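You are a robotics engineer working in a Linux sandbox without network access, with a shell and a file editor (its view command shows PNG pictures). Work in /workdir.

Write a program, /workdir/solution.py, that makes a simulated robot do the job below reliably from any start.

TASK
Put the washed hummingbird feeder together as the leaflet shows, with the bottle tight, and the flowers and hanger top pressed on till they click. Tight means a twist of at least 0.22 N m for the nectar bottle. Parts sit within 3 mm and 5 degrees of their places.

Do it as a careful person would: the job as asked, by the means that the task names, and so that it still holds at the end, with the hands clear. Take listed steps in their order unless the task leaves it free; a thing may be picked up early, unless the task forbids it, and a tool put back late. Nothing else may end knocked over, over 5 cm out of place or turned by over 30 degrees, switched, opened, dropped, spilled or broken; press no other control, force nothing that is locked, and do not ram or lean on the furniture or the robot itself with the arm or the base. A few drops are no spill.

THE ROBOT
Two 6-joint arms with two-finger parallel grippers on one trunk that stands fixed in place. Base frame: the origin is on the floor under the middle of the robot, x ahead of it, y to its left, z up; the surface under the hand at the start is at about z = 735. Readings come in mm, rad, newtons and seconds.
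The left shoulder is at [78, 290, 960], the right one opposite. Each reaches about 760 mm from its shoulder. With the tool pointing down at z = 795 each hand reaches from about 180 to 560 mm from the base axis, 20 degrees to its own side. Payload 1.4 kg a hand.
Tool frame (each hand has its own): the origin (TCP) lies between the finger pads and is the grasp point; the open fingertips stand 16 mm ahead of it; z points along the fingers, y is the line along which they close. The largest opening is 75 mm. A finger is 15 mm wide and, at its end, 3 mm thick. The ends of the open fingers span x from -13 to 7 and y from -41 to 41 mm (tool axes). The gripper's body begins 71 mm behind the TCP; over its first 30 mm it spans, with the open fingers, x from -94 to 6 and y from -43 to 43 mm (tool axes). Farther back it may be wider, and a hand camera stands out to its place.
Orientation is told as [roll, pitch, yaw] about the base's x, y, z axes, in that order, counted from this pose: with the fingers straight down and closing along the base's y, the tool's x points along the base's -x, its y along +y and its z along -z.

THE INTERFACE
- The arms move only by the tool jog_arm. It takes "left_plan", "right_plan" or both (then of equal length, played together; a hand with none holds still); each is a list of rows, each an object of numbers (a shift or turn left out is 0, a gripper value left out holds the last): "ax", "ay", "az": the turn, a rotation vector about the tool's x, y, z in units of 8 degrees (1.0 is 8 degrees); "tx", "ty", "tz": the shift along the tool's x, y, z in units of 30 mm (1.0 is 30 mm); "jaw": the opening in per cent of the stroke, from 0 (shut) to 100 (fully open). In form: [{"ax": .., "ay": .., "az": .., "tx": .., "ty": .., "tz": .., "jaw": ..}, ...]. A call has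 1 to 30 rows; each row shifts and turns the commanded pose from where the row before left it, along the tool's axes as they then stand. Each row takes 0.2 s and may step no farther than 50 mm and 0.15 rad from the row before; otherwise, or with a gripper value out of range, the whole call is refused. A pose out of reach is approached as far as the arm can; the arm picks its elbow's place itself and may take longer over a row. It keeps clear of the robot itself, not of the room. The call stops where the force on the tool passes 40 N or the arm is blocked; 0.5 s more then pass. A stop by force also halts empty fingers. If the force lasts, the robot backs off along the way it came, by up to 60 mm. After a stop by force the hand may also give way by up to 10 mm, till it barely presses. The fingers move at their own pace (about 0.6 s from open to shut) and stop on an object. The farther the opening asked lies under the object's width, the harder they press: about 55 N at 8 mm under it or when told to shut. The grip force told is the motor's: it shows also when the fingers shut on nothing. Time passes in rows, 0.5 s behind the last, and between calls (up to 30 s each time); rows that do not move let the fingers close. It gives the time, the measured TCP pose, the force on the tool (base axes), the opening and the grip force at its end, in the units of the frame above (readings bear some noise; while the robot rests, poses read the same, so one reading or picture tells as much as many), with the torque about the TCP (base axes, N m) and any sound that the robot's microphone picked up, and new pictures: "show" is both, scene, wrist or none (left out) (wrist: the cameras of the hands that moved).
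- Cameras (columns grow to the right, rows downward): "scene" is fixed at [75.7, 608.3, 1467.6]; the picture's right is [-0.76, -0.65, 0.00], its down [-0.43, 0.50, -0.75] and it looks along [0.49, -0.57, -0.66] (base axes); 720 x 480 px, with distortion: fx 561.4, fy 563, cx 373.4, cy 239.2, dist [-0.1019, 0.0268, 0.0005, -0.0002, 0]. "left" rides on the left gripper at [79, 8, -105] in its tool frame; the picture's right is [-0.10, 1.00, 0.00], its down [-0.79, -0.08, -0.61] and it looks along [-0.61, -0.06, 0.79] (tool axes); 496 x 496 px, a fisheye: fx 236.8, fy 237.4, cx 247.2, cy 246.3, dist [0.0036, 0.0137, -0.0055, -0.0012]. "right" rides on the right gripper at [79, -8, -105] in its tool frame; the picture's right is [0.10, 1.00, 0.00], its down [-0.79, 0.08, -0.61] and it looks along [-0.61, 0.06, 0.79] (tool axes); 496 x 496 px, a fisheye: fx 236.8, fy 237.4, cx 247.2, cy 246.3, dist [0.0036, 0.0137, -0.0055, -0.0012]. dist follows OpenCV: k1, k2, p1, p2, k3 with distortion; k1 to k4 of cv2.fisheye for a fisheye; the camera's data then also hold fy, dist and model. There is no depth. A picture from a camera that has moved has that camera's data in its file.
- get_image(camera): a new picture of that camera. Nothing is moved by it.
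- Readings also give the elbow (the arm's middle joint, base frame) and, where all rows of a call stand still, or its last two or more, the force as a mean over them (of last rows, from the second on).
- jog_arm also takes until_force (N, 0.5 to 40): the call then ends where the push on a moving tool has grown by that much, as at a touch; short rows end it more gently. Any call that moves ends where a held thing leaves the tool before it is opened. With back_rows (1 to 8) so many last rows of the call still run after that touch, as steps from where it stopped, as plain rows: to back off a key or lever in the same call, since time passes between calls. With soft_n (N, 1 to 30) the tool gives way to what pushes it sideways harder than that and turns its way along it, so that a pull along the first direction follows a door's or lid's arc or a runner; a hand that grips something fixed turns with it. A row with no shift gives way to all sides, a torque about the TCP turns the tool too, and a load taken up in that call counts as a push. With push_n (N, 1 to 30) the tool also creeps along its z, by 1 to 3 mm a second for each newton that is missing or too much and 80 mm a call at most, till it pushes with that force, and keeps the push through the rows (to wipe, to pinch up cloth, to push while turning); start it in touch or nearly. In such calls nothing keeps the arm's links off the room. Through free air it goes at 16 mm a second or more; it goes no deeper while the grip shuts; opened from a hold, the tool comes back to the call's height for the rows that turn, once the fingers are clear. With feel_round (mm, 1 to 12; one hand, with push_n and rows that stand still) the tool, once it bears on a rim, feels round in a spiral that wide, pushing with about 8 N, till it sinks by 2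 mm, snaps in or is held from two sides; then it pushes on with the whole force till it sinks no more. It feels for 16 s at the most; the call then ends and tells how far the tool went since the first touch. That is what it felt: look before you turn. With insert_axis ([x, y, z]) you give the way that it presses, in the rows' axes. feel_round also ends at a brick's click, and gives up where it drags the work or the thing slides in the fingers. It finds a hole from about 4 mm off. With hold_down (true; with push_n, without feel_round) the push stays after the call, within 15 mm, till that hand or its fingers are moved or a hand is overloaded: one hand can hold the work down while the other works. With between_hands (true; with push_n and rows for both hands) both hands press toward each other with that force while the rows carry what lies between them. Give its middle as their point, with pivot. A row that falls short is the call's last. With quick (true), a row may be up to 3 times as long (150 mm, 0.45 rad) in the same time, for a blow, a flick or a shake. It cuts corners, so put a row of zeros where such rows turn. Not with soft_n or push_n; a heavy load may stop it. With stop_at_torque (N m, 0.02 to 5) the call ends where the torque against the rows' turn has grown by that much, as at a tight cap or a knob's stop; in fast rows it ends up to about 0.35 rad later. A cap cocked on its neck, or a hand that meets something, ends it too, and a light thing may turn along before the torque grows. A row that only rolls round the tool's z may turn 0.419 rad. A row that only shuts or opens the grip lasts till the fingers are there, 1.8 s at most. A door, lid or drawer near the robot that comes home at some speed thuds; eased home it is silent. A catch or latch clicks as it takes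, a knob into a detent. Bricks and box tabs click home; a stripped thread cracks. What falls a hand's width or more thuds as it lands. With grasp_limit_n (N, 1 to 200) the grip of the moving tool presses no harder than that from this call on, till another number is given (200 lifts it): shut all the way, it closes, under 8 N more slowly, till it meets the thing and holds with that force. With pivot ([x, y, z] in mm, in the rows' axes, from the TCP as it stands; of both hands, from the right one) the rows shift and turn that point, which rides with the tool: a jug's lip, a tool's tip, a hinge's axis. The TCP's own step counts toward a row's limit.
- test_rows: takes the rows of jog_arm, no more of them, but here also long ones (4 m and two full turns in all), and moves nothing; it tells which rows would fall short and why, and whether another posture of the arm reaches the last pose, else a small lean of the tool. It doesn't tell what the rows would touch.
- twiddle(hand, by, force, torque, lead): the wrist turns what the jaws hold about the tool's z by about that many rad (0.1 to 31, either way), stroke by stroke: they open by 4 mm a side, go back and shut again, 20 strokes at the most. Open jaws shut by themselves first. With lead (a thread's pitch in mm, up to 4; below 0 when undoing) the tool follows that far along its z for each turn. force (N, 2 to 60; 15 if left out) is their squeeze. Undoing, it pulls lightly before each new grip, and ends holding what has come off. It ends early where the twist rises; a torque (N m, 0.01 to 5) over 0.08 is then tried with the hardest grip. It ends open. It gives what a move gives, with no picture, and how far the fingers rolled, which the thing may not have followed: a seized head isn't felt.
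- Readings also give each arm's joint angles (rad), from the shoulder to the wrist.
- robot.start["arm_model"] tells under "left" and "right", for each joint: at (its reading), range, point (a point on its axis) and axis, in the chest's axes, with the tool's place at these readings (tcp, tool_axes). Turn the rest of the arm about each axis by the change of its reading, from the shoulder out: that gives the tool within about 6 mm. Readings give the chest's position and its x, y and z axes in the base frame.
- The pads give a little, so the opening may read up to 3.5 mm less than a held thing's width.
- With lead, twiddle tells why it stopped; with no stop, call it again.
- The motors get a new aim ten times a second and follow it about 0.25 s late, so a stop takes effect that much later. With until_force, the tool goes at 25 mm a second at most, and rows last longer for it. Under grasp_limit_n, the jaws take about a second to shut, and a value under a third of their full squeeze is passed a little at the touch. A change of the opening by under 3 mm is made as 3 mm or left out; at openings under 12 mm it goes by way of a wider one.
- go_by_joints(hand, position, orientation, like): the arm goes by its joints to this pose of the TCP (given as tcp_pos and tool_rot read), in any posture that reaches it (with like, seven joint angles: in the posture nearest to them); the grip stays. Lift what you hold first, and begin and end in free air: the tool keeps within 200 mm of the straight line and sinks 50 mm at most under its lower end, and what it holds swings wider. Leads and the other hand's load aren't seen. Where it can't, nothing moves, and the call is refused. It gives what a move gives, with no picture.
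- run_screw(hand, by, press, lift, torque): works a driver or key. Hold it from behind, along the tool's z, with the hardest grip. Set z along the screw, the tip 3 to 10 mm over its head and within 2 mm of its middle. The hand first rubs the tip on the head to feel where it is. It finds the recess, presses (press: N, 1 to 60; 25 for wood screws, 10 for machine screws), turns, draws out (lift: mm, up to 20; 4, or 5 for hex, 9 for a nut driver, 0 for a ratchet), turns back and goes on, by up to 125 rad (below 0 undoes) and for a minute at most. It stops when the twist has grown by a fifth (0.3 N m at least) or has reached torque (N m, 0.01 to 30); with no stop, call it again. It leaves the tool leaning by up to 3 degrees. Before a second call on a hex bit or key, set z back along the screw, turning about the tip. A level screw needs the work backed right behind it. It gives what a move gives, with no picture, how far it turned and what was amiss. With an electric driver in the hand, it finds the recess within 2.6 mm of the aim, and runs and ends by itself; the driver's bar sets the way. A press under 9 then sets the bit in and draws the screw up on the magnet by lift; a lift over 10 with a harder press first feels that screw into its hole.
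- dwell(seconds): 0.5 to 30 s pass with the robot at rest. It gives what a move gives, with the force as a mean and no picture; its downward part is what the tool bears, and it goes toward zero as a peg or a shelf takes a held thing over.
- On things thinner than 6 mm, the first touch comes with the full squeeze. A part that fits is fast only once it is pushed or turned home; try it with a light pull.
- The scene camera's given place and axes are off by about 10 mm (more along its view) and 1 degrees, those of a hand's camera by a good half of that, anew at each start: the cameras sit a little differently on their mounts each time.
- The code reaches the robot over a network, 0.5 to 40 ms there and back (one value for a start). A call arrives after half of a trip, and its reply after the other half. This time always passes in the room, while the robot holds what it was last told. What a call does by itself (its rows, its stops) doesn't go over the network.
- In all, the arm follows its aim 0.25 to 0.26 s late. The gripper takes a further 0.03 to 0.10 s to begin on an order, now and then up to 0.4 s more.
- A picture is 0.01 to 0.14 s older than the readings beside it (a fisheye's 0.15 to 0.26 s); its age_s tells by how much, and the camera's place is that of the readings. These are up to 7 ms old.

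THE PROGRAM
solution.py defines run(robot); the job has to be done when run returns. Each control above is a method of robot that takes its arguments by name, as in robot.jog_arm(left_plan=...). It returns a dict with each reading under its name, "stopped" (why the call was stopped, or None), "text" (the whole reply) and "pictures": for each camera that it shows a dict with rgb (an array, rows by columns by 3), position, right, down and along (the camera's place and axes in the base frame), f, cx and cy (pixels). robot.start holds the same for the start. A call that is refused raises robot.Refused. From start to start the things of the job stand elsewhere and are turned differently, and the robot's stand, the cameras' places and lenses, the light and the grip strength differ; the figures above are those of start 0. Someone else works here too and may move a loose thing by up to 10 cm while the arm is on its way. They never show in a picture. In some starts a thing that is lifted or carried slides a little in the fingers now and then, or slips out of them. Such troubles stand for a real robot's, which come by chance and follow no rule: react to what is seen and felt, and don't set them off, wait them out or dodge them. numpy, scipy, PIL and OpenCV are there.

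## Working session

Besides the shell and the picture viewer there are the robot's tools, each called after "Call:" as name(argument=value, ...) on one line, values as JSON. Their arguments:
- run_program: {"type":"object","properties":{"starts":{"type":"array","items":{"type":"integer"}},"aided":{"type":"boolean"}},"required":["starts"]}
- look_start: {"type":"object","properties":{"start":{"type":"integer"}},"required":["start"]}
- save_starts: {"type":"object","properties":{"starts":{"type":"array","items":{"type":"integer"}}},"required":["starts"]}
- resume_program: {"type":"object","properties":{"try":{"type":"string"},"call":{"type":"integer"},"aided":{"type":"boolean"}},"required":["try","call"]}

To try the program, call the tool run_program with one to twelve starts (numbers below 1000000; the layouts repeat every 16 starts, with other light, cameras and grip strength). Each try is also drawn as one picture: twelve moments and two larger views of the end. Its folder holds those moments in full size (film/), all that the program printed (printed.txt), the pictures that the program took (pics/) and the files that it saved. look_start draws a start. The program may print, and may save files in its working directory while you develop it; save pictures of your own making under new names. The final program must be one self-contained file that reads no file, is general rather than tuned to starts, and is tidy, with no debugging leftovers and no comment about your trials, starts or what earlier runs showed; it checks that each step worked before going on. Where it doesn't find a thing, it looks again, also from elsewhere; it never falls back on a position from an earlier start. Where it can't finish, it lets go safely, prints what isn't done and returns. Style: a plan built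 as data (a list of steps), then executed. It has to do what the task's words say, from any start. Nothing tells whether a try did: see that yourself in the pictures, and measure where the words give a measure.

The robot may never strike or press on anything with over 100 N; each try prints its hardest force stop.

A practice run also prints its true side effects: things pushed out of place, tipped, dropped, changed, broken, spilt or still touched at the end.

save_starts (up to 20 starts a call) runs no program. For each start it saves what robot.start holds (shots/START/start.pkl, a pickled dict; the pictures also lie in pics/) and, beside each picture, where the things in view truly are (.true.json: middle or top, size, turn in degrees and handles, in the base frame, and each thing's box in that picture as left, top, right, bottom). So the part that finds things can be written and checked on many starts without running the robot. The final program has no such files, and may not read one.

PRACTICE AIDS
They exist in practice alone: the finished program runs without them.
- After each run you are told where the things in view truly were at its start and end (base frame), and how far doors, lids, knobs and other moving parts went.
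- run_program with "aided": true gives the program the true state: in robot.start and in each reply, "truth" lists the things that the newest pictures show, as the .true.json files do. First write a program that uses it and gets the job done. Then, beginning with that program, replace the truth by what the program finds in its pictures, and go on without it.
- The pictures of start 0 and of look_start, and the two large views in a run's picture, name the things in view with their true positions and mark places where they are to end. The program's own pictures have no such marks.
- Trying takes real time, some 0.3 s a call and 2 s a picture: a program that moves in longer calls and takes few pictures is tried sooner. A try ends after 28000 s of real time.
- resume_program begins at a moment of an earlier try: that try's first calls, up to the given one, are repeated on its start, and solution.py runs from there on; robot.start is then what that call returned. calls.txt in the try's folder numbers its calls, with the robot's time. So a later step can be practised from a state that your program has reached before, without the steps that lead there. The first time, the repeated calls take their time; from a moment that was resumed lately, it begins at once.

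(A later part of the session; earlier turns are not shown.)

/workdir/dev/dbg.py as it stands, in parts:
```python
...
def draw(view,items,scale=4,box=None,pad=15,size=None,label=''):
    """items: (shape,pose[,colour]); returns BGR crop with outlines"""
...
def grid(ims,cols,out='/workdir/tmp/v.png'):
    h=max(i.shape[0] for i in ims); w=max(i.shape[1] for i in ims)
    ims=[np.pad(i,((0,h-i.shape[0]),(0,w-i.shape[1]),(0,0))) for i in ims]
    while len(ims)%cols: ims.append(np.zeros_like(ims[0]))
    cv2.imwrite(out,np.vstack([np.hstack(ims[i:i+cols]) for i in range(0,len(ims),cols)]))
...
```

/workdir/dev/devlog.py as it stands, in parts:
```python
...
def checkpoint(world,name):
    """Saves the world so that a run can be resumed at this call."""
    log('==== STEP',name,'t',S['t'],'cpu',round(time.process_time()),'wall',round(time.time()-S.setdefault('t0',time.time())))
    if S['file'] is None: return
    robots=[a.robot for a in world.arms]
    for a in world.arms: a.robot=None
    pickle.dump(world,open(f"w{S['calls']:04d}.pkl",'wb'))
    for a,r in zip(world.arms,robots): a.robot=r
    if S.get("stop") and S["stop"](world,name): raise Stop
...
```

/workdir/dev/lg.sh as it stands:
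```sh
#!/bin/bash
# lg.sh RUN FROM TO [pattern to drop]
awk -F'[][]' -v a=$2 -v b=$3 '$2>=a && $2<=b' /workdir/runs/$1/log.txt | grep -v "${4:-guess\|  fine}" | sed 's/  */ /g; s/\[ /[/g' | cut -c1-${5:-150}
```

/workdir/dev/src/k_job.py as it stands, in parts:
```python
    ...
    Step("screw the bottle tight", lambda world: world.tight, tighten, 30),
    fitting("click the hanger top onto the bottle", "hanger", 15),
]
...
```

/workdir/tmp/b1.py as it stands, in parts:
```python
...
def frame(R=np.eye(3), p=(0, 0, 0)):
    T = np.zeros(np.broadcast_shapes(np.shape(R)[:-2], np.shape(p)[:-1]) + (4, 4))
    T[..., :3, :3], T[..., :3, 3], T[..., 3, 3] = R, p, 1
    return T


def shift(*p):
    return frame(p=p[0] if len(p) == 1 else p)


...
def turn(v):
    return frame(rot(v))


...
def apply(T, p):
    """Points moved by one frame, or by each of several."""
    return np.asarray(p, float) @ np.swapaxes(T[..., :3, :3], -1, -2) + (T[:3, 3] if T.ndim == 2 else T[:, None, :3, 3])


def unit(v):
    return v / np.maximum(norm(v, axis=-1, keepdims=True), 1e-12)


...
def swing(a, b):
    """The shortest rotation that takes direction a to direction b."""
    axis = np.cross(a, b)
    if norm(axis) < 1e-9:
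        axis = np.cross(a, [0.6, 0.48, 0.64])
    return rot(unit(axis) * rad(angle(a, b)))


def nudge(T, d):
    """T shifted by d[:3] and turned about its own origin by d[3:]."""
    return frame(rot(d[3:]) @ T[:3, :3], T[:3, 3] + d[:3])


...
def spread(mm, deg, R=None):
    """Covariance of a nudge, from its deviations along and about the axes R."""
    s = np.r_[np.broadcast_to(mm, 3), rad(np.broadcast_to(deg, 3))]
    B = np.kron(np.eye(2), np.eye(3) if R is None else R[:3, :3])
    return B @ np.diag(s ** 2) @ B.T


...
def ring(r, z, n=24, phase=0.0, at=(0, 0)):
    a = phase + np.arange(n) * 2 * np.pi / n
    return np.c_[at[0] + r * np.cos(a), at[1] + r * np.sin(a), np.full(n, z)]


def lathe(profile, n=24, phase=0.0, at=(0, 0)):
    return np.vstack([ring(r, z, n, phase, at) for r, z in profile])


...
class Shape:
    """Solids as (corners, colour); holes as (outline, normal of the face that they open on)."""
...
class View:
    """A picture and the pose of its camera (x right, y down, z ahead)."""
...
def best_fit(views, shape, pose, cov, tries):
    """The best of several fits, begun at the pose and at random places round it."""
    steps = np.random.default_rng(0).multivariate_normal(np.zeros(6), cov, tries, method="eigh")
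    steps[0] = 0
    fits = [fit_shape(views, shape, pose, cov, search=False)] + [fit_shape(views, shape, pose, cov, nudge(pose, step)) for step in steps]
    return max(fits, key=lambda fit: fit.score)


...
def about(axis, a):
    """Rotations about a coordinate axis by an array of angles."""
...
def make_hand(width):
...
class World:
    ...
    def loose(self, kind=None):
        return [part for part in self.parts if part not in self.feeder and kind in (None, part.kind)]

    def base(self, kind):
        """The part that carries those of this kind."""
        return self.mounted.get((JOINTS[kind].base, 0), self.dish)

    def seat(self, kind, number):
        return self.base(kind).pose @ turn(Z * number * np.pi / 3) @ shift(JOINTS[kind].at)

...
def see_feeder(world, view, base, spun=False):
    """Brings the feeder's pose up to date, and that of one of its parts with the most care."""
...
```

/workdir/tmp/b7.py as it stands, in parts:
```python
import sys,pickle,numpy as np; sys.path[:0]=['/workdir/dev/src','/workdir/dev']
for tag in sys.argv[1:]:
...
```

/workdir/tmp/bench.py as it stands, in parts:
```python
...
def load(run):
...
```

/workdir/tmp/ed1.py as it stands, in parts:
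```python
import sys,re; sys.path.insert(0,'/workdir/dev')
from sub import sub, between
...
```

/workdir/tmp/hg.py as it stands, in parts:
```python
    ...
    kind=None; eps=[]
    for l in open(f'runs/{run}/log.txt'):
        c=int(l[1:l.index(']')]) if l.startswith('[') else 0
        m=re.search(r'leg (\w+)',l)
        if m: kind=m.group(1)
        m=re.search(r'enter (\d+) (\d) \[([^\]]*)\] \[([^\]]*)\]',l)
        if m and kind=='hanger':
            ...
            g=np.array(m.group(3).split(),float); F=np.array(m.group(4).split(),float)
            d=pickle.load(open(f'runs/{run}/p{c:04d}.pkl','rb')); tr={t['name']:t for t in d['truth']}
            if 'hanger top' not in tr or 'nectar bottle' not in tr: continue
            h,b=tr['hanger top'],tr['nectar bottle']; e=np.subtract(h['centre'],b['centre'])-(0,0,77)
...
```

View /workdir/tmp/v.png

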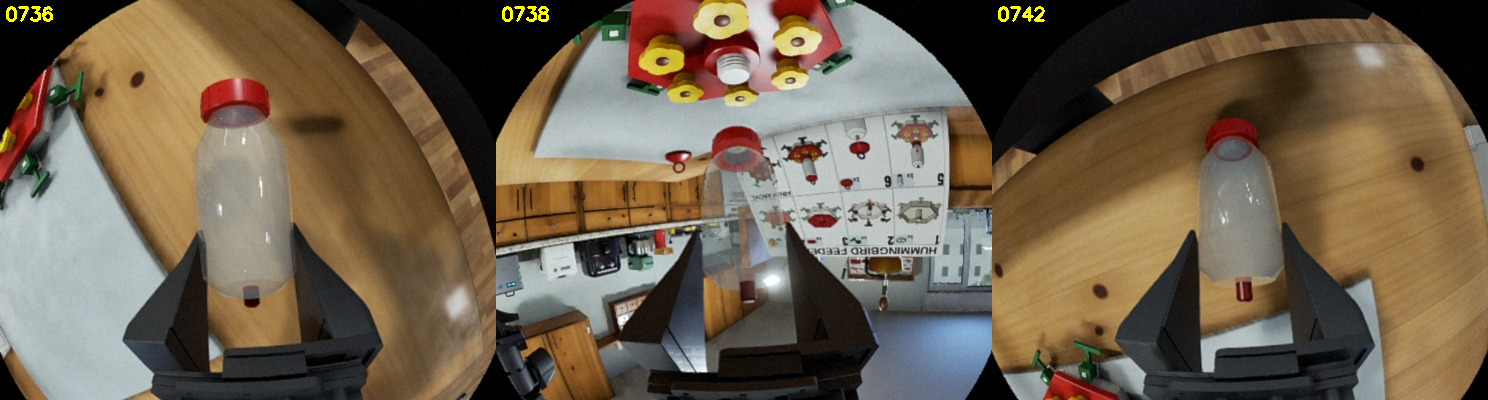

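```bash
cd /workdir; export OMP_NUM_THREADS=1 OPENBLAS_NUM_THREADS=1; python3 dev/mont.py runs/056_start90/v1367_*.jpg runs/056_start90/v1373_*.jpg runs/056_start90/v1375_*.jpg runs/056_start90/v1391_*.jpg runs/056_start90/v1436_*.jpg runs/056_start90/v1498_*.jpg -c 3 -s 1; dev/lg.sh 056_start90 1367 1377 guess; sed -n 1,194p dev/src/c_vision.py
```

```text
[1367] feeder 0.50 2410 [-0.2 0.8 0.7 -0.2 0.1 0.5]
[1367] fine 0.38 280 [0.6 -0.6 0.3 0.4 0.5 -0. ]
[1367] follow hanger 0.52 0.56 153 [0.2 -0. 0.2 0. -0.8 -0.5]
[1367] enter 0 0 [0.3 -0.6 34.3 0.5 -1.1 0. ] [0.1 -0.5 -1. ]
[1369] feeder 0.50 2392 [1. -1.1 -0. -0. -0.1 -0.2]
[1369] fine 0.35 239 [0.8 -0.5 0.4 0.4 0.5 -0. ]
[1369] follow hanger 0.53 0.58 153 [-0.1 0.2 -0.3 0.1 0.6 0.3]
[1369] enter 1 0 [-1.1 0.7 11.5 -0.6 1.3 -0. ] [0.6 0.6 1. ]
[1371] feeder 0.50 2402 [0.1 -0. 0.3 0.1 -0. -0.1]
[1371] fine 0.36 239 [0.8 -0.5 0.3 0.4 0.4 -0. ]
[1371] follow hanger 0.55 0.59 153 [0.1 0.1 -0.1 0. -0.1 -0.2]
[1371] enter 2 0 [-0.7 0.2 12.1 -0.8 1.4 -0. ] [0.1 0.6 -0.7]
[1373] feeder 0.50 2403 [0.2 0.3 0.1 -0. 0.1 -0. ]
[1373] fine 0.37 243 [0.2 -0.6 0. 0.3 0.5 -0. ]
[1373] follow hanger 0.53 0.56 153 [0.1 0. -0. 0. -0.2 -0.2]
[1373] enter 3 0 [0.1 -0.2 14.2 -0.8 1. -0. ] [0.3 -0.1 -0.1]
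[1375] feeder 0.49 2384 [-0.3 0.4 -0.5 -0.1 -0. 0. ]
[1375] fine 0.38 238 [0.4 -0.6 0.1 0.4 0.5 -0.1]
[1375] follow hanger 0.53 0.54 151 [0.1 0. 0. 0.1 -0.3 -0.3]
[1375] enter 10 1 [1.1 -0.6 10.6 -0.4 0.4 -0. ] [1.8 1.4 2.1]
[1377] feeder 0.51 2373 [-0.1 -0.5 0.2 -0.1 0.1 0.1]
[1377] fine 0.37 241 [0.5 -0.7 0. 0.4 0.5 -0.1]
[1377] follow hanger 0.47 0.54 155 [0.2 -0.2 -0.1 -0.9 0.9 2.2]
[1377] enter 11 1 [-0.5 0.3 12.3 -0.7 1.1 -0. ] [0.1 0.7 1.9]
from a_geom import *  # dev
# ---------------------------------------------------------------------------
# Pictures, and fitting a shape's edges to them
# ---------------------------------------------------------------------------

# Rows: brightness, and mixes of r, g, b that stand out on green, yellow and red plastic.
CHANNELS = np.array([[0.3, 0.5, 0.2], [-1, 1, 0], [-0.5, 1, -0.5], [0.6, -1.4, 0]], np.float32)

EDGE_NOISE = 0.7  # px; neighbouring edge points err together

Fit = namedtuple("Fit", "pose cov score count")


def camera_pose(picture):
    return trued(frame(np.array([picture["right"], picture["down"], picture["along"]]).T, picture["position"]))


class View:
    """A picture and the pose of its camera (x right, y down, z ahead)."""

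    def __init__(self, picture, pose, white=(180, 180, 180)):
        self.rgb = np.asarray(picture["rgb"])
        self.balance(white)
        self.pose = pose
        self.focal = np.array([picture["f"], picture.get("fy", picture["f"])])
        self.centre = np.array([picture["cx"], picture["cy"]])
        self.dist = np.array(picture["dist"], float)
        self.fisheye = picture["model"] == "fisheye"
        self.screens = []  # (shape, pose, margin) of what stands in the way
        linear = 180 * (self.rgb / np.float32(180)) ** 2.2  # blur leaves edges in their place only in linear light
        smooth = cv2.GaussianBlur(linear, (0, 0), 0.6) @ CHANNELS.T
        self.slopes = [cv2.Scharr(smooth, cv2.CV_32F, *d) / 32 for d in ((1, 0), (0, 1))]
        self.light = 2.2 * cv2.GaussianBlur(smooth[..., 0], (0, 0), 1.5) + 8

    def balance(self, white):
        self.hsv = cv2.cvtColor((self.rgb / white).astype(np.float32), cv2.COLOR_RGB2HSV)

    def project(self, p):
        q = apply(inv(self.pose), p)
        r = np.maximum(norm(q[..., :2], axis=-1, keepdims=True), 1e-9)
        k = self.dist
        if self.fisheye:
            a = np.minimum(np.arctan2(r, q[..., 2:]), 1.5)
            bent = a * np.polyval([k[3], k[2], k[1], k[0], 1], a * a)
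        else:
            a = np.minimum(r / np.maximum(q[..., 2:], 1e-6), 1.5)
            bent = a * np.polyval([k[4], k[1], k[0], 1], a * a)
        return q[..., :2] / r * bent * self.focal + self.centre

    def rays(self, uv):
        uv = np.asarray(uv, float).reshape(-1, 1, 2)
        K = np.array([[self.focal[0], 0, self.centre[0]], [0, self.focal[1], self.centre[1]], [0, 0, 1]])
        flat = (cv2.fisheye.undistortPoints if self.fisheye else cv2.undistortPoints)(uv, K, self.dist)
        return unit(np.c_[flat[:, 0], np.ones(len(uv))]) @ self.pose[:3, :3].T

    def on_level(self, uv, z):
        """Where the sight lines through pixels meet the height z."""
        rays, eye = self.rays(uv), self.pose[:3, 3]
        return eye + rays * (z - eye[2]) / np.minimum(rays[:, 2:], -1e-3)

    def inside(self, uv):
        height, width = self.rgb.shape[:2]
        ok = (uv > 3).all(-1) & (uv[..., 0] < width - 4) & (uv[..., 1] < height - 4)
        return ok & (norm(uv - self.centre, axis=-1) < 258) if self.fisheye else ok

    def sees(self, p):
        ok = self.inside(self.project(p))
        for shape, pose, margin in self.screens:
            back = inv(pose)
            ok[ok] = ~shape.hides(apply(back, self.pose[:3, 3]), apply(back, p[ok]), margin)
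        return ok

    def sample(self, image, uv):
        uv = uv.astype(np.float32)
        return cv2.remap(image, uv[..., 0], uv[..., 1], cv2.INTER_LINEAR, borderMode=cv2.BORDER_REPLICATE)


class Outline:
    """The edge points of a shape that a view shows, and how they move with the shape."""

    def __init__(self, view, shape, pose, most=400):
        eye = apply(inv(pose), view.pose[:3, 3])
        e = shape.edges
        sight = unit(eye - e["p"])
        c1, c2 = (sight * e["n1"]).sum(1), (sight * e["n2"]).sum(1)
        rim = (c1 > 0) != (c2 > 0)
        crease = e["sharp"] & (np.minimum(c1, c2) > 0.12)
        index = np.flatnonzero(np.where(e["hole"], c1 > 0.2, rim | crease))
        index = index[view.sees(apply(pose, e["p"][index]))]
        index = index[~shape.hides(eye, e["p"][index])]
        self.count = len(index)
        if len(index) > most:
            index = index[np.linspace(0, len(index) - 1, most).astype(int)]
        e, c1, c2, rim = e[index], c1[index], c2[index], rim[index]
        self.view, self.edges, self.rim = view, e, rim & ~e["hole"]
        # "face" is the visible (else the upper) face; the picture normal points off it.
        up1, up2 = e["n1"] @ pose[2, :3], e["n2"] @ pose[2, :3]
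        first = (e["hole"] | np.where(rim, c1 > 0, up1 > up2))[:, None]
        face, other = np.where(first, e["n1"], e["n2"]), np.where(first, e["n2"], e["n1"])
        off = unit(other - face * (other * face).sum(1, keepdims=True))
        outward = np.where(self.rim[:, None], face + other, off) @ pose[:3, :3].T
        self.lit = e["hole"] | (e["sharp"] & (e["colour"] == WHITE) & (face @ pose[2, :3] > 0.8))
        p = apply(pose, e["p"])
        self.uv = view.project(p)
        slope = np.stack([view.project(p + 0.01 * d) - self.uv for d in np.eye(3)], -1) / 0.01
        self.along = unit(np.einsum("nij,nj->ni", slope, e["along"] @ pose[:3, :3].T))
        self.normal = self.along[:, ::-1] * [1, -1]
        self.normal *= np.where(np.einsum("ni,nij,nj->n", self.normal, slope, outward) < 0, -1, 1)[:, None]
        pull = np.einsum("ni,nij->nj", self.normal, slope)
        self.J = np.c_[pull, np.cross(p - pose[:3, 3], pull)]

    def peaks(self, offsets):
        """Where along its normal the picture looks like each edge, and how much."""
        view, colour = self.view, self.edges["colour"]
        uv = self.uv[:, None] + offsets[None, :, None] * self.normal[:, None]
        gx, gy = (sum(view.sample(g, uv + d * self.along[:, None]) for d in (-1, 0, 1)) / 3 for g in view.slopes)
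        across = gx * self.normal[:, :1, None] + gy * self.normal[:, 1:, None]
        lengthwise = gx * self.along[:, :1, None] + gy * self.along[:, 1:, None]
        bright = across[..., 0]
        bright = np.where(self.lit[:, None], -bright, abs(bright))
        bright = np.where((colour == BLACK)[:, None] & self.rim[:, None], across[..., 0], bright)
        bright = np.maximum(bright - 0.5 * abs(lengthwise[..., 0]), 0)
        rows, tinted = np.arange(len(colour)), np.isin(colour, (GREEN, YELLOW, RED))
        channel = np.where(tinted, colour, 0)
        tint = -across[rows, :, channel] - 0.5 * abs(lengthwise[rows, :, channel])
        mixed = np.maximum(tint + 0.4 * bright, 0)
        strength = np.where((tinted & self.rim)[:, None], mixed, np.where(tinted[:, None], 0.7, 1) * bright)
        a, b, c = strength[:, :-2], strength[:, 1:-1], strength[:, 2:]
        peak = (b > a) & (b >= c)
        place = offsets[1:-1] + (offsets[1] - offsets[0]) * 0.5 * (a - c) / np.minimum(a - 2 * b + c, -1e-9) * peak
        b = b / view.sample(view.light, uv[:, 1:-1])
        return place, peak * b ** 2 / (b ** 2 + 0.02 ** 2) * (b / (b + 0.05) + 0.6) / 1.4


def fit_shape(views, shape, pose, cov, start=None, search=True):
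    """The pose near (pose, cov) at which the shape's edges best match the views."""
    prior, weight = pose, np.linalg.inv(cov)
    pose = prior if start is None else start
    rng = np.random.default_rng(0)
    stages = ([2.5, 0.9] if search else []) + [None, None, None]
    for blur, stage in zip((2.0, 1.2, 1.5, 0.8, 0.6)[-len(stages):], stages):
        outlines = [o for o in (Outline(v, shape, pose) for v in views) if len(o.uv)]
        if sum(len(o.uv) for o in outlines) < 12:
            return Fit(prior, cov, 0.0, 0)
        J = np.vstack([o.J for o in outlines])
        sigma = np.sqrt(np.einsum("ni,ij,nj->n", J, cov, J))
        reach = np.ceil(np.clip(stage * np.percentile(sigma, 80), 4, 32)) if stage else 4
        offsets = np.arange(-reach, reach + 0.1, 0.5)
        place, mass = map(np.vstack, zip(*(o.peaks(offsets) for o in outlines)))
        away = gap(prior, pose)
        if stage:
            step = vote(J, mass, offsets[1:-1], cov * (stage / 2.5) ** 2, weight, away, blur, rng)
        else:
            step = np.zeros(6)
            for _ in range(4):
                miss = place - (J @ step)[:, None]
                like = mass * np.exp(-0.5 * (miss / blur) ** 2)
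                best = like.argmax(1)[:, None]
                w, target = (np.take_along_axis(a, best, 1)[:, 0] for a in (like, place))
                info = (J.T * w) @ J / EDGE_NOISE ** 2 + weight
                step = np.linalg.solve(info, (J.T * w) @ target / EDGE_NOISE ** 2 - weight @ away)
        pose = nudge(pose, step)
    return Fit(pose, np.linalg.inv(info), float(w.mean()), sum(o.count for o in outlines))


def best_fit(views, shape, pose, cov, tries):
    """The best of several fits, begun at the pose and at random places round it."""
    steps = np.random.default_rng(0).multivariate_normal(np.zeros(6), cov, tries, method="eigh")
    steps[0] = 0
    fits = [fit_shape(views, shape, pose, cov, search=False)] + [fit_shape(views, shape, pose, cov, nudge(pose, step)) for step in steps]
    return max(fits, key=lambda fit: fit.score)


def vote(J, mass, offsets, cov, weight, away, blur, rng, tries=1500):
    """Random search for the nudge that lays most edge points on picture edges."""
    keep = np.linspace(0, len(J) - 1, min(len(J), 200)).astype(int)
    J, mass = J[keep].astype(np.float32), mass[keep]
    middle, rows = np.zeros(6), np.arange(len(J))
    for width in (2.0 * blur, 1.5 * blur, 1.2 * blur, blur, 0.8 * blur):
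        field = np.zeros(mass.shape, np.float32)
        for k in range(-int(5 * width), int(5 * width) + 1):
            lo, hi = max(k, 0), mass.shape[1] + min(k, 0)
            if hi > lo:
                field[:, lo:hi] = np.maximum(field[:, lo:hi], mass[:, lo - k:hi - k] * np.exp(-0.125 * (k / width) ** 2))
        field[:, [0, -1]] = 0
        steps = np.vstack([middle, rng.multivariate_normal(middle, cov, tries, method="eigh")])
        cells = np.clip(np.rint((steps.astype(np.float32) @ J.T - offsets[0]) * 2), 0, len(offsets) - 1).astype(int)
        total = steps + away
        score = field[rows, cells].mean(1) - 0.004 * ((total @ weight) * total).sum(1)
        best = steps[np.argsort(-score)[:30]]
        middle = best[0]
        cov = (best - middle).T @ (best - middle) / len(best) * 0.7 + cov * 0.03
    return middle
```

View /workdir/tmp/v.png

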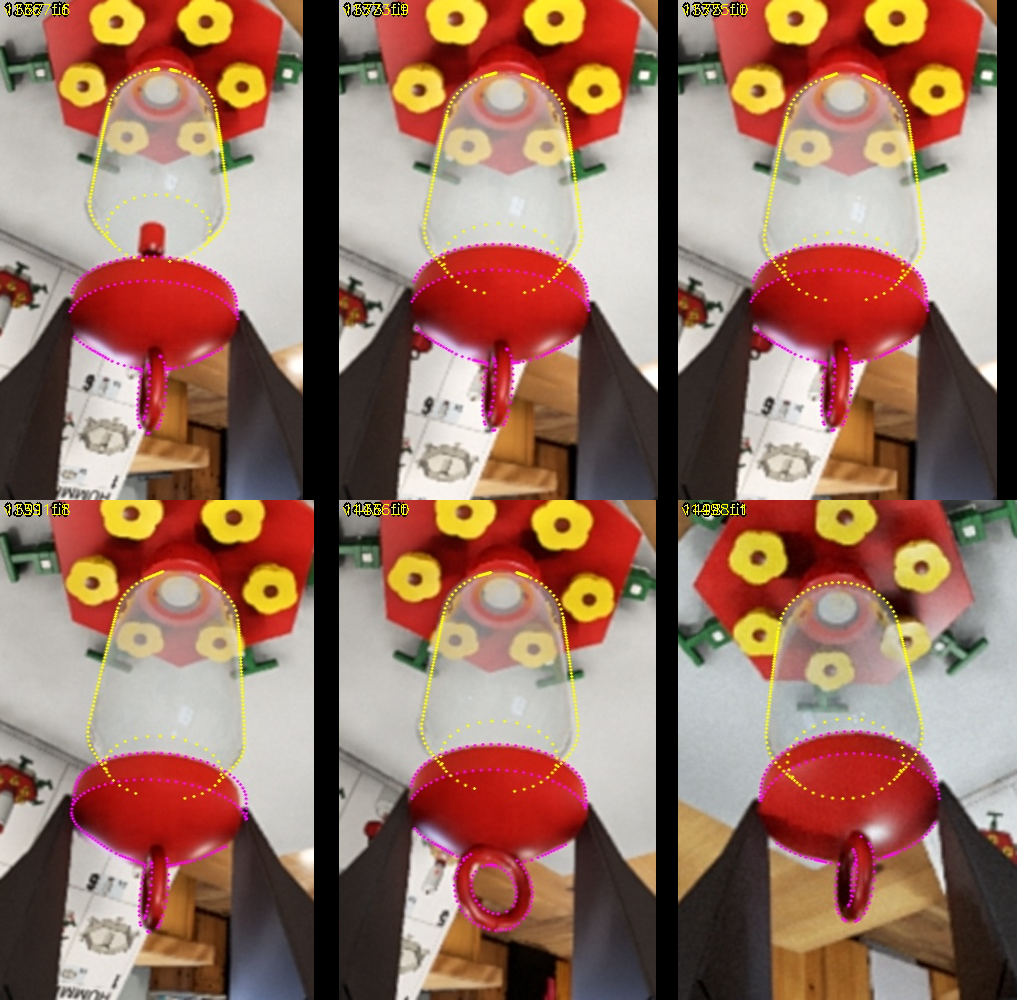

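```bash
cd /workdir; export OMP_NUM_THREADS=1 OPENBLAS_NUM_THREADS=1; python3 tmp/hg.py 056_start87;  python3 tmp/hg.py 055_start82; sed -n 1,38p dev/src/b_parts.py; grep -n "def spread" -A8 dev/src/a_geom.py; grep -n "def nudge" -A8 dev/src/a_geom.py;  grep -n "^class Shape" -A22 dev/src/a_geom.py
```

```text
056_start87 1221 R sight 62 n 4 13 bel-true hover [-0.8 -0.6 -0.6] try [-1.3 -0.7 -0.4] last true [1.4 0.3 1. ]
[[ 0.   0.4  0.2 30.8  1.4  0.3 31.  -0.3  2.   0. ]
 [ 0.  -1.8  3.5 11.4 -1.   4.1 12.   1.7  1.   0. ]
 [ 0.  -0.6 -0.1 13.1  0.5  0.9 14.  -0.1  1.   0. ]
 [ 0.   0.3  0.3 17.1  0.5  0.9 18.   0.2  1.   0. ]
 [ 1.   0.2  0.5 10.4  1.1  1.7 11.   2.6  1.   0. ]
 [ 1.   3.1 -1.  10.3  3.1 -0.7 12.   2.   1.   0. ]
 [ 1.   0.2  0.3 11.7  1.9  1.2 12.   2.9  1.   0. ]
 [ 1.   0.5  0.4 11.9  1.9  1.2 12.   2.5  1.   0. ]
 [ 1.  -1.  -0.3 10.5  0.5  0.9 10.   2.9  1.   0. ]
 [ 1.   3.8 -0.3 10.3  3.6  0.1 12.   2.7  1.   0. ]
 [ 1.  -1.2 -0.3 10.4  1.4  0.3 10.   1.3  1.   0. ]
 [ 1.   3.6 -1.2 10.5  3.1 -0.7 12.   2.9  1.   0. ]
 [ 1.   0.  -0.7 11.5  2.2 -0.2 11.   3.   1.   0. ]
 [ 1.  -1.7  0.5  9.1  0.5  0.9  9.   0.3  1.   0. ]
 [ 1.   5.2  0.3 10.5  5.5  1.3 12.   3.6  1.   0. ]
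 [ 1.  -0.5  0.4 10.7  1.9  1.2 11.   2.7  1.   0. ]
 [ 1.  -1.4 -0.3  1.7  1.4  0.3  1.   2.2  2.   0. ]]
055_start82 1216 R sight 66 n 3 12 bel-true hover [ 0.3  0.3 -0.3] try [ 0.3 -0.2 -0.6] last true [-2.1 -0.7  8. ]
[[ 0.  -1.6 -0.9 27.5 -2.1 -0.7 28.   0.   1.   0. ]
 [ 0.   1.8  1.2 13.1  1.4  0.  13.   0.1  0.   0. ]
 [ 0.  -0.7 -0.7 15.5 -0.7 -0.7 16.   0.2  0.   0. ]
 [ 1.   1.1  0.2 10.3  0.7 -0.7 10.   3.2  0.   0. ]
 [ 1.   1.9  0.4 10.6  0.7  0.7 11.   4.   0.   0. ]
 [ 1.   0.8  1.7 10.8  2.1  0.7 12.   3.6  0.   0. ]
 [ 1.   1.7 -0.3 12.   1.4  0.  12.   3.6  5.   0. ]
 [ 1.   1.2  1.2 11.8  1.4  1.4 12.   3.8  5.   0. ]
 [ 1.  -1.8 -1.2 11.6 -2.1 -0.8 12.   2.3  5.   0. ]
 [ 1.   1.6  0.1 11.8  1.4  0.  12.   3.   5.   0. ]
 [ 1.   0.9 -0.3 12.   1.4  0.  12.   2.1  5.   0. ]
 [ 1.   0.2 -1.8 11.5  0.  -1.4 12.   2.6  5.   0. ]
 [ 1.  -0.9 -1.5  9.7 -0.   1.4 11.   2.6  5.   0. ]
 [ 1.   8.5 -1.4 10.5  4.3 -1.4 13.   3.5  8.   0. ]
 [ 1.  -2.4 -0.6  6.9 -2.1 -0.7  8.  -0.7  4.   0. ]]
from a_geom import *  # dev
# ---------------------------------------------------------------------------
# The parts, each from the middle of its underside, with z up as it is assembled
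# ---------------------------------------------------------------------------

HEX = 1 / np.cos(np.pi / 6)
PEG_RADIUS, PIN_RADIUS = 80.0, 47.0
THREAD, PITCH = 9.0, 3.0  # the bottle runs down so far, so far a turn


def make_dish():
    inner, outer = 61.8, 65.1
    wall = np.array([[r, s * r * np.tan(np.pi / 6), z] for r in (inner, outer) for s in (-1, 1) for z in (0, 25.1)])
    solids = [lathe([(inner * HEX, 0), (inner * HEX, 3)], 6, np.pi / 6), lathe([(10.9, 3), (10.9, 51.5), (9.9, 52.5)])]
    solids += around(6, wall) + around(6, box((outer, 90), (-7.9, 7.9), (0, 3.1)))
    solids += around(6, box((PEG_RADIUS - 2.8, PEG_RADIUS + 2.8), (-2.8, 2.8), (3.1, 19.2)))
    return Shape([(s, WHITE) for s in solids], step=2.5)


def make_cover():
    plate = lathe([(68.8 * HEX, 0), (68.8 * HEX, 9.2), (67.8 * HEX, 10.1)], 6, np.pi / 6)
    studs = [lathe([(18.9, 10.1), (18.9, 22)], 32), *around(6, lathe([(4, 10.1), (4, 17.2), (3.2, 18)], 16, at=(PIN_RADIUS, 0)))]
    feet = [ring(18.9, 10.1, 32), *around(6, ring(4, 10.1, 12, at=(PIN_RADIUS, 0)))]
    return Shape([(plate, RED)] + [(s, WHITE) for s in studs], [(h, Z) for h in (ring(11.8, 22), *feet)], step=2.5)


def make_perch():
    bar = apply(shift(29.1, 0, 3.1) @ turn(X * np.pi / 2), lathe([(2.6, -18.7), (3.4, -17.9), (3.4, 17.9), (2.6, 18.7)], 16))
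    solids = [box((-7.95, 7.95), (-7.95, 7.95), (0, 15)), box((7.95, 29.1), (-2.9, 2.9), (0.1, 5)), bar]
    holes = [(ring(3.65 * 2 ** 0.5, z, 4, np.pi / 4), n) for z, n in ((15, Z), (0, -Z))]
    return Shape([(s, GREEN) for s in solids], holes, step=1.2)


def make_flower():
    solids = [lathe([(8.7, 0), (8.7, 11.9)])] + around(5, lathe([(8.22, 11.9), (8.22, 16.4)], 36, at=(5.92, 0)))
    return Shape([(s, YELLOW) for s in solids], [(ring(4.4, 0), -Z), (ring(4.4, 16.4), Z)], step=1.2)


89:def spread(mm, deg, R=None):
90-    """Covariance of a nudge, from its deviations along and about the axes R."""
91-    s = np.r_[np.broadcast_to(mm, 3), rad(np.broadcast_to(deg, 3))]
92-    B = np.kron(np.eye(2), np.eye(3) if R is None else R[:3, :3])
93-    return B @ np.diag(s ** 2) @ B.T
94-
95-
96-# ---------------------------------------------------------------------------
97-# Shapes: unions of convex solids, with the edges that show in a picture
79:def nudge(T, d):
80-    """T shifted by d[:3] and turned about its own origin by d[3:]."""
81-    return frame(rot(d[3:]) @ T[:3, :3], T[:3, 3] + d[:3])
82-
83-
84-def gap(A, B):
85-    """The nudge that takes A to B."""
86-    return np.concatenate([B[..., :3, 3] - A[..., :3, 3], rotvec(B @ inv(A))], -1)
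87-
157:class Shape:
158-    """Solids as (corners, colour); holes as (outline, normal of the face that they open on)."""
159-
160-    def __init__(self, solids, holes=(), step=2.0, seam=0.01):
161-        self.solids = [Solid(corners) for corners, _ in solids]
162-        self.colours = [colour for _, colour in solids]
163-        rows = []
164-        for solid, colour in zip(self.solids, self.colours):
165-            for a, b, n1, n2 in solid.edges():
166-                rows += [(p, unit(b - a), n1, n2, colour, n1 @ n2 < 0.6 and colour != BLACK, False) for p in self.dots(a, b, step)]
167-        edges = np.array(rows, EDGE)
168-        free = np.ones(len(edges), bool)
169-        for solid in self.solids:
170-            for n in (edges["n1"], edges["n2"]):
171-                free &= solid.distance(edges["p"] + 0.2 * n) > seam
172-        rows = []
173-        for outline, n in holes:
174-            for a, b in zip(outline, np.roll(outline, 1, 0)):
175-                outward = unit((a + b) / 2 - outline.mean(0))
176-                rows += [(p, unit(b - a), n, -outward, WHITE, True, True) for p in self.dots(a, b, step)]
177-        self.edges = np.concatenate([edges[free], np.array(rows, EDGE)])
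178-        self.corners = np.vstack([s.corners for s in self.solids])
179-        self.middle = (self.corners.min(0) + self.corners.max(0)) / 2
```

```bash
cd /workdir; export OMP_NUM_THREADS=1 OPENBLAS_NUM_THREADS=1; cat > tmp/hb.py <<'E'
"""collects hanger enter pictures with the feeder fitted: tmp/hb.pkl"""
import sys; sys.path[:0]=['/workdir/dev/src','/workdir/dev']
from k_job import *
import pickle,re,glob,devlog,os
devlog.S['quiet']=True
out=[]
for run in sorted(glob.glob('runs/05[56]_*')):
    kind=None; step=None; w=None
    for l in open(f'{run}/log.txt'):
        c=int(l[1:l.index(']')]) if l.startswith('[') else 0
        if '==== STEP' in l: step=c
        m=re.search(r'leg (\w+)',l)
        if m: kind=m.group(1)
        m=re.search(r'enter (\d+) (\d) \[([^\]]*)\] \[([^\]]*)\]',l)
        if m and kind=='hanger':
            if m.group(1)=='0': w=pickle.load(open(f'{run}/w{step:04d}.pkl','rb')); out.append([])
            g=np.array(m.group(3).split(),float); g[3:]=rad(g[3:])
            d=pickle.load(open(f'{run}/p{c:04d}.pkl','rb')); tr={t['name']:t for t in d['truth']}
            if 'hanger top' not in tr or 'nectar bottle' not in tr: continue
            h,b=tr['hanger top'],tr['nectar bottle']; e=np.subtract(h['centre'],b['centre'])-(0,0,77)
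            v=View(d['picture'],d['pose'],d['white']); v.screens.append((make_hand(round(d['width'])),d['hand'],1.0))
            hg=w.loose('hanger')[0]; hg.pose=nudge(w.seat('hanger',0),g)
            try: see_feeder(w,v,w.base('hanger'))
            except Mishap: continue
            out[-1].append(dict(run=run,c=c,d=d,g=g,e=e,h=h,b=b,bottle=w.base('hanger').pose,peck=m.group(2)=='1',feeder=[(p.kind,p.pose) for p in w.feeder]))
            if len(out[-1])>=7: kind=None
pickle.dump(out,open('tmp/hb.pkl','wb')); print(len(out),sum(map(len,out)))
E
time python3 tmp/hb.py
cat > tmp/hp.py <<'E'
import sys; sys.path[:0]=['/workdir/dev/src','/workdir/dev']
from k_job import *
import pickle,devlog,dbg
E=pickle.load(open('tmp/hb.pkl','rb'))
PIN=Shape([(lathe([(5.1,122),(5.1,132.8),(4.1,133.8)],24),RED)],step=0.8)
ims=[]
for ep in E:
    x=ep[0]; d=x['d']; v=View(d['picture'],d['pose'],d['white']); v.screens.append((make_hand(round(d['width'])),d['hand'],1.0))
    hp=nudge(x['bottle']@shift(0,0,122),x['g']); v.screens.append((SHAPES['hanger'],hp,0.5))
    fit=best_fit([v],PIN,x['bottle'],spread((2,2,0.5),0.01),6)
    s=hp[:3,3]-d['pose'][:3,3]; u=unit(s); lat=unit(np.cross(Z,s)); up=np.cross(u,lat); B=np.array([lat,up])
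    bias=np.mean([y['g'][:3]-y['e'] for y in ep if y['h']['tilt']<3] or [np.full(3,np.nan)],0); cor=gap(x['bottle'],fit.pose)[:3]
    print(x['run'][5:],x['c'],'z',x['g'][2],'score %.2f'%fit.score,fit.count,'bias',B@bias,'cor',B@cor,'left',B@(bias-cor))
    v.screens[1:]=[]; ims.append(dbg.draw(v,[(PIN,x['bottle'],(0,255,255)),(PIN,fit.pose)],size=(200,200),label=x['run'][-2:],pad=12))
dbg.grid(ims,7)
E
python3 tmp/hp.py
```

```text
21 114
055_start68 1437 z 30.6 score 1.00 21 bias [-0.2  0.4] cor [-0.   0.4] left [-0.2  0. ]
055_start69 1153 z 30.6 score 1.04 26 bias [0.1 1. ] cor [-0.1  0.7] left [0.2 0.3]
055_start73 1195 z 29.8 score 0.00 0 bias [0.1 1.4] cor [0. 0.] left [0.1 1.4]
055_start78 1016 z 23.6 score 1.03 12 bias [-1.1  0.1] cor [-0.3  0. ] left [-0.8  0.1]
055_start80 1105 z 32.0 score 1.03 31 bias [ 0.5 -0.1] cor [ 0.  -0.1] left [ 0.5 -0. ]
055_start81 1118 z 31.9 score 0.00 0 bias [ 0.2 -0. ] cor [0. 0.] left [ 0.2 -0. ]
055_start82 1216 z 27.5 score 0.99 24 bias [ 0.4 -0.2] cor [-0.1 -0.6] left [0.5 0.3]
056_start84 1365 z 25.9 score 0.00 0 bias [-0.3  0.5] cor [0. 0.] left [-0.3  0.5]
056_start85 1186 z 35.3 score 1.02 37 bias [-0.2 -0. ] cor [-0.1 -0.1] left [-0.1  0.1]
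056_start86 1219 z 31.2 score 1.04 26 bias [-0.4  0.1] cor [ 0.  -0.4] left [-0.4  0.5]
056_start87 1221 z 30.8 score 1.02 33 bias [-0.6 -1.1] cor [ 0.1 -0.8] left [-0.7 -0.3]
056_start88 1086 z 20.6 score 0.00 0 bias [0. 0.] cor [0. 0.] left [0. 0.]
056_start89 1243 z 31.1 score 0.00 0 bias [-0.2  0.4] cor [0. 0.] left [-0.2  0.4]
056_start90 1303 z 24.5 score 1.02 32 bias [ 0.5 -0.5] cor [-0.2 -0.1] left [ 0.7 -0.4]
056_start90 1367 z 34.3 score 1.01 40 bias [-2.4 -0.5] cor [-2.  -0.3] left [-0.4 -0.2]
056_start90 1432 z 31.9 score 0.97 39 bias [-2.2 -1.2] cor [-2.2 -0.3] left [ 0.1 -0.9]
056_start90 1492 z 33.4 score 1.03 18 bias [0.5 0.3] cor [-0.1  0.6] left [ 0.6 -0.3]
056_start91 1197 z 25.5 score 1.04 27 bias [ 2.  -0.2] cor [ 0.1 -0.2] left [ 1.9 -0.1]
056_start92 1101 z 25.7 score 1.00 21 bias [-0.2  0.4] cor [-0.  -0.3] left [-0.2  0.7]
056_start93 1376 z 23.4 score 0.00 0 bias [-0.4  0.3] cor [0. 0.] left [-0.4  0.3]
056_start95 1322 z 35.6 score 0.00 0 bias [0.1 0.3] cor [0. 0.] left [0.1 0.3]
real	0m42.476s
user	0m41.852s
sys	0m0.210s
```

View /workdir/tmp/v.png

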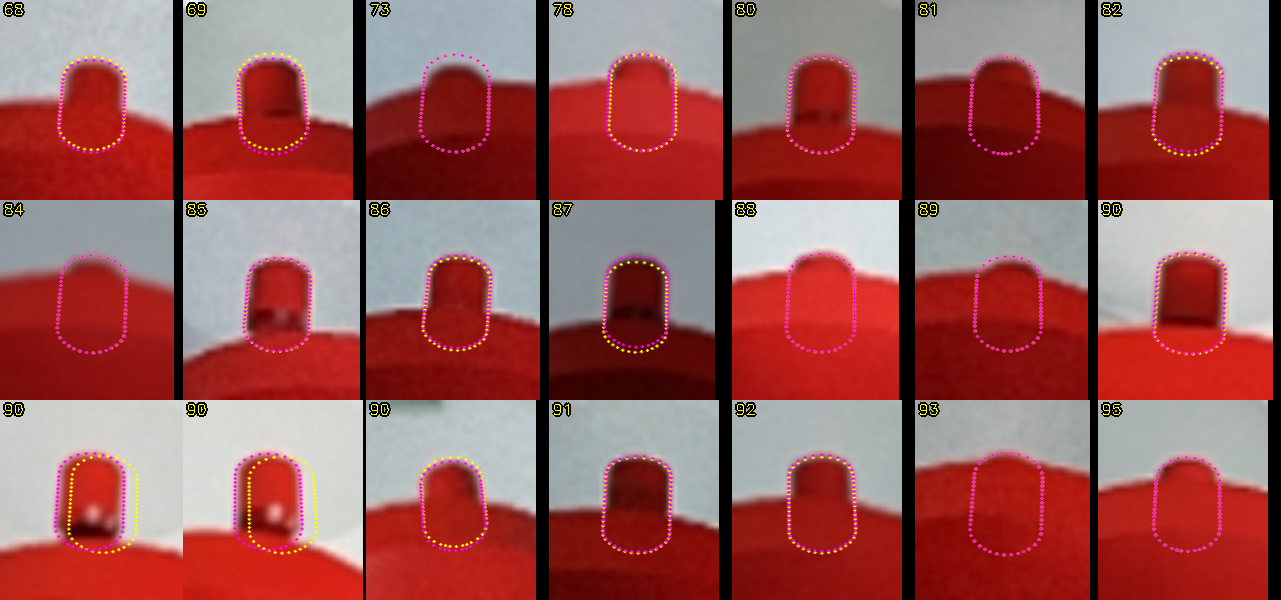

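```bash
cd /workdir; export OMP_NUM_THREADS=1 OPENBLAS_NUM_THREADS=1; cat > tmp/ht.py <<'E'
import sys; sys.path[:0]=['/workdir/dev/src','/workdir/dev']
from k_job import *
import pickle,devlog,dbg
E=pickle.load(open('tmp/hb.pkl','rb'))
def mk(prof,R=10,t=2.4,zc=30.4):
    hoop=[apply(shift(0,0,zc)@turn(Y*k*np.pi/8)@shift(R,0,0),ring(t,0,12)) for k in range(17)]
    return Shape([(s,RED) for s in [lathe(prof,40)]+[np.vstack(p) for p in zip(hoop,hoop[1:])]],step=1.5,seam=0.12)
V={'now':SHAPES['hanger'],
   'soft':mk([(28,0),(28,7.6),(27,9.1),(17.6,15.3),(5,20.9)])}
X_=[x for ep in E for x in (ep[0],ep[min(2,len(ep)-1)]) if x['h']['tilt']<=1]
ims=[]
for name,sh in V.items():
    rows=[]
    for x in X_:
        d=x['d']; v=View(d['picture'],d['pose'],d['white']); v.screens.append((make_hand(round(d['width'])),d['hand'],1.0))
        T=frame(about(2,rad(x['h']['yaw'])),(x['bottle']@shift(0,0,122))[:3,3]+x['e'])
        T=best_fit([v],sh,T,spread(1,(.1,.1,10)),3).pose
        s=T[:3,3]-d['pose'][:3,3]; u=unit(s); lat=unit(np.cross(Z,s)); up=np.cross(u,lat); B=np.array([lat,up,u]); fw=np.cross(Z,lat)
        near=best_fit([v],sh,T,spread((1.5,1.5,.15),2,swing(Z,u))+spread(0,(0,0,12),T),3)
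        far=best_fit([v],sh,T,spread((4,1,4),(2,10,2),d['hand'])+4*spread(0,(0,0,12),T),5)
        f=lambda F:np.r_[F.score*100,B@gap(T,F.pose)[:3],np.degrees(np.array([lat,fw])@gap(T,F.pose)[3:])]
        rows.append(np.r_[f(near),f(far)])
        if name=='now' and len(ims)<12 and len(rows)%3==0: ims.append(dbg.draw(v,[(sh,near.pose)],size=(330,330),label=x['run'][-2:],pad=10))
    rows=np.array(rows); print(name,len(rows)); print(' mean',rows.mean(0)); print(' sd  ',rows.std(0)); print(' max ',abs(rows).max(0))
dbg.grid(ims,4)
E
python3 tmp/ht.py; dev/lg.sh 056_start90 1377 1383 "guess\|fine\|feeder"
```

```text
now 37
 mean [62.2  0.1 -0.1  0.   0.2 -0.2 62.4  0.1 -0.   0.1  0.1 -0.2]
 sd   [4.8 0.4 0.2 0.  0.6 0.7 4.9 0.3 0.2 0.3 0.7 0.7]
 max  [70.2  1.9  0.7  0.1  2.1  3.7 70.6  1.8  0.7  0.8  2.1  3.6]
soft 37
 mean [67.7  0.1 -0.   0.   0.1 -0.1 67.9  0.1 -0.   0.1  0.1 -0.1]
 sd   [5.4 0.4 0.2 0.  0.7 0.8 5.5 0.4 0.2 0.3 0.7 0.7]
 max  [78.2  1.8  0.8  0.1  2.1  3.9 79.   1.8  0.8  0.8  2.1  3.8]
[1377] follow hanger 0.47 0.54 155 [0.2 -0.2 -0.1 -0.9 0.9 2.2]
[1377] enter 11 1 [-0.5 0.3 12.3 -0.7 1.1 -0. ] [0.1 0.7 1.9]
[1379] follow hanger 0.46 0.54 162 [-1.6 1.2 -1.2 -0. 4.3 -2.8]
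[1379] enter 12 1 [-1.4 1.7 11.2 -0.8 5.4 -0. ] [-0.4 0.7 1.9]
[1381] follow hanger 0.48 0.47 162 [0.1 -0. 0.2 0.4 -0.3 0.7]
[1381] enter 13 1 [0.4 0.5 11.5 0.3 0.2 -0. ] [-0.3 1.2 2.6]
[1383] follow hanger 0.47 0.59 164 [0. -0. -0. -0.1 0. 0.5]
[1383] enter 14 1 [1.9 -0.6 11.9 0.2 0.2 -0. ] [0.1 0.5 2. ]
```

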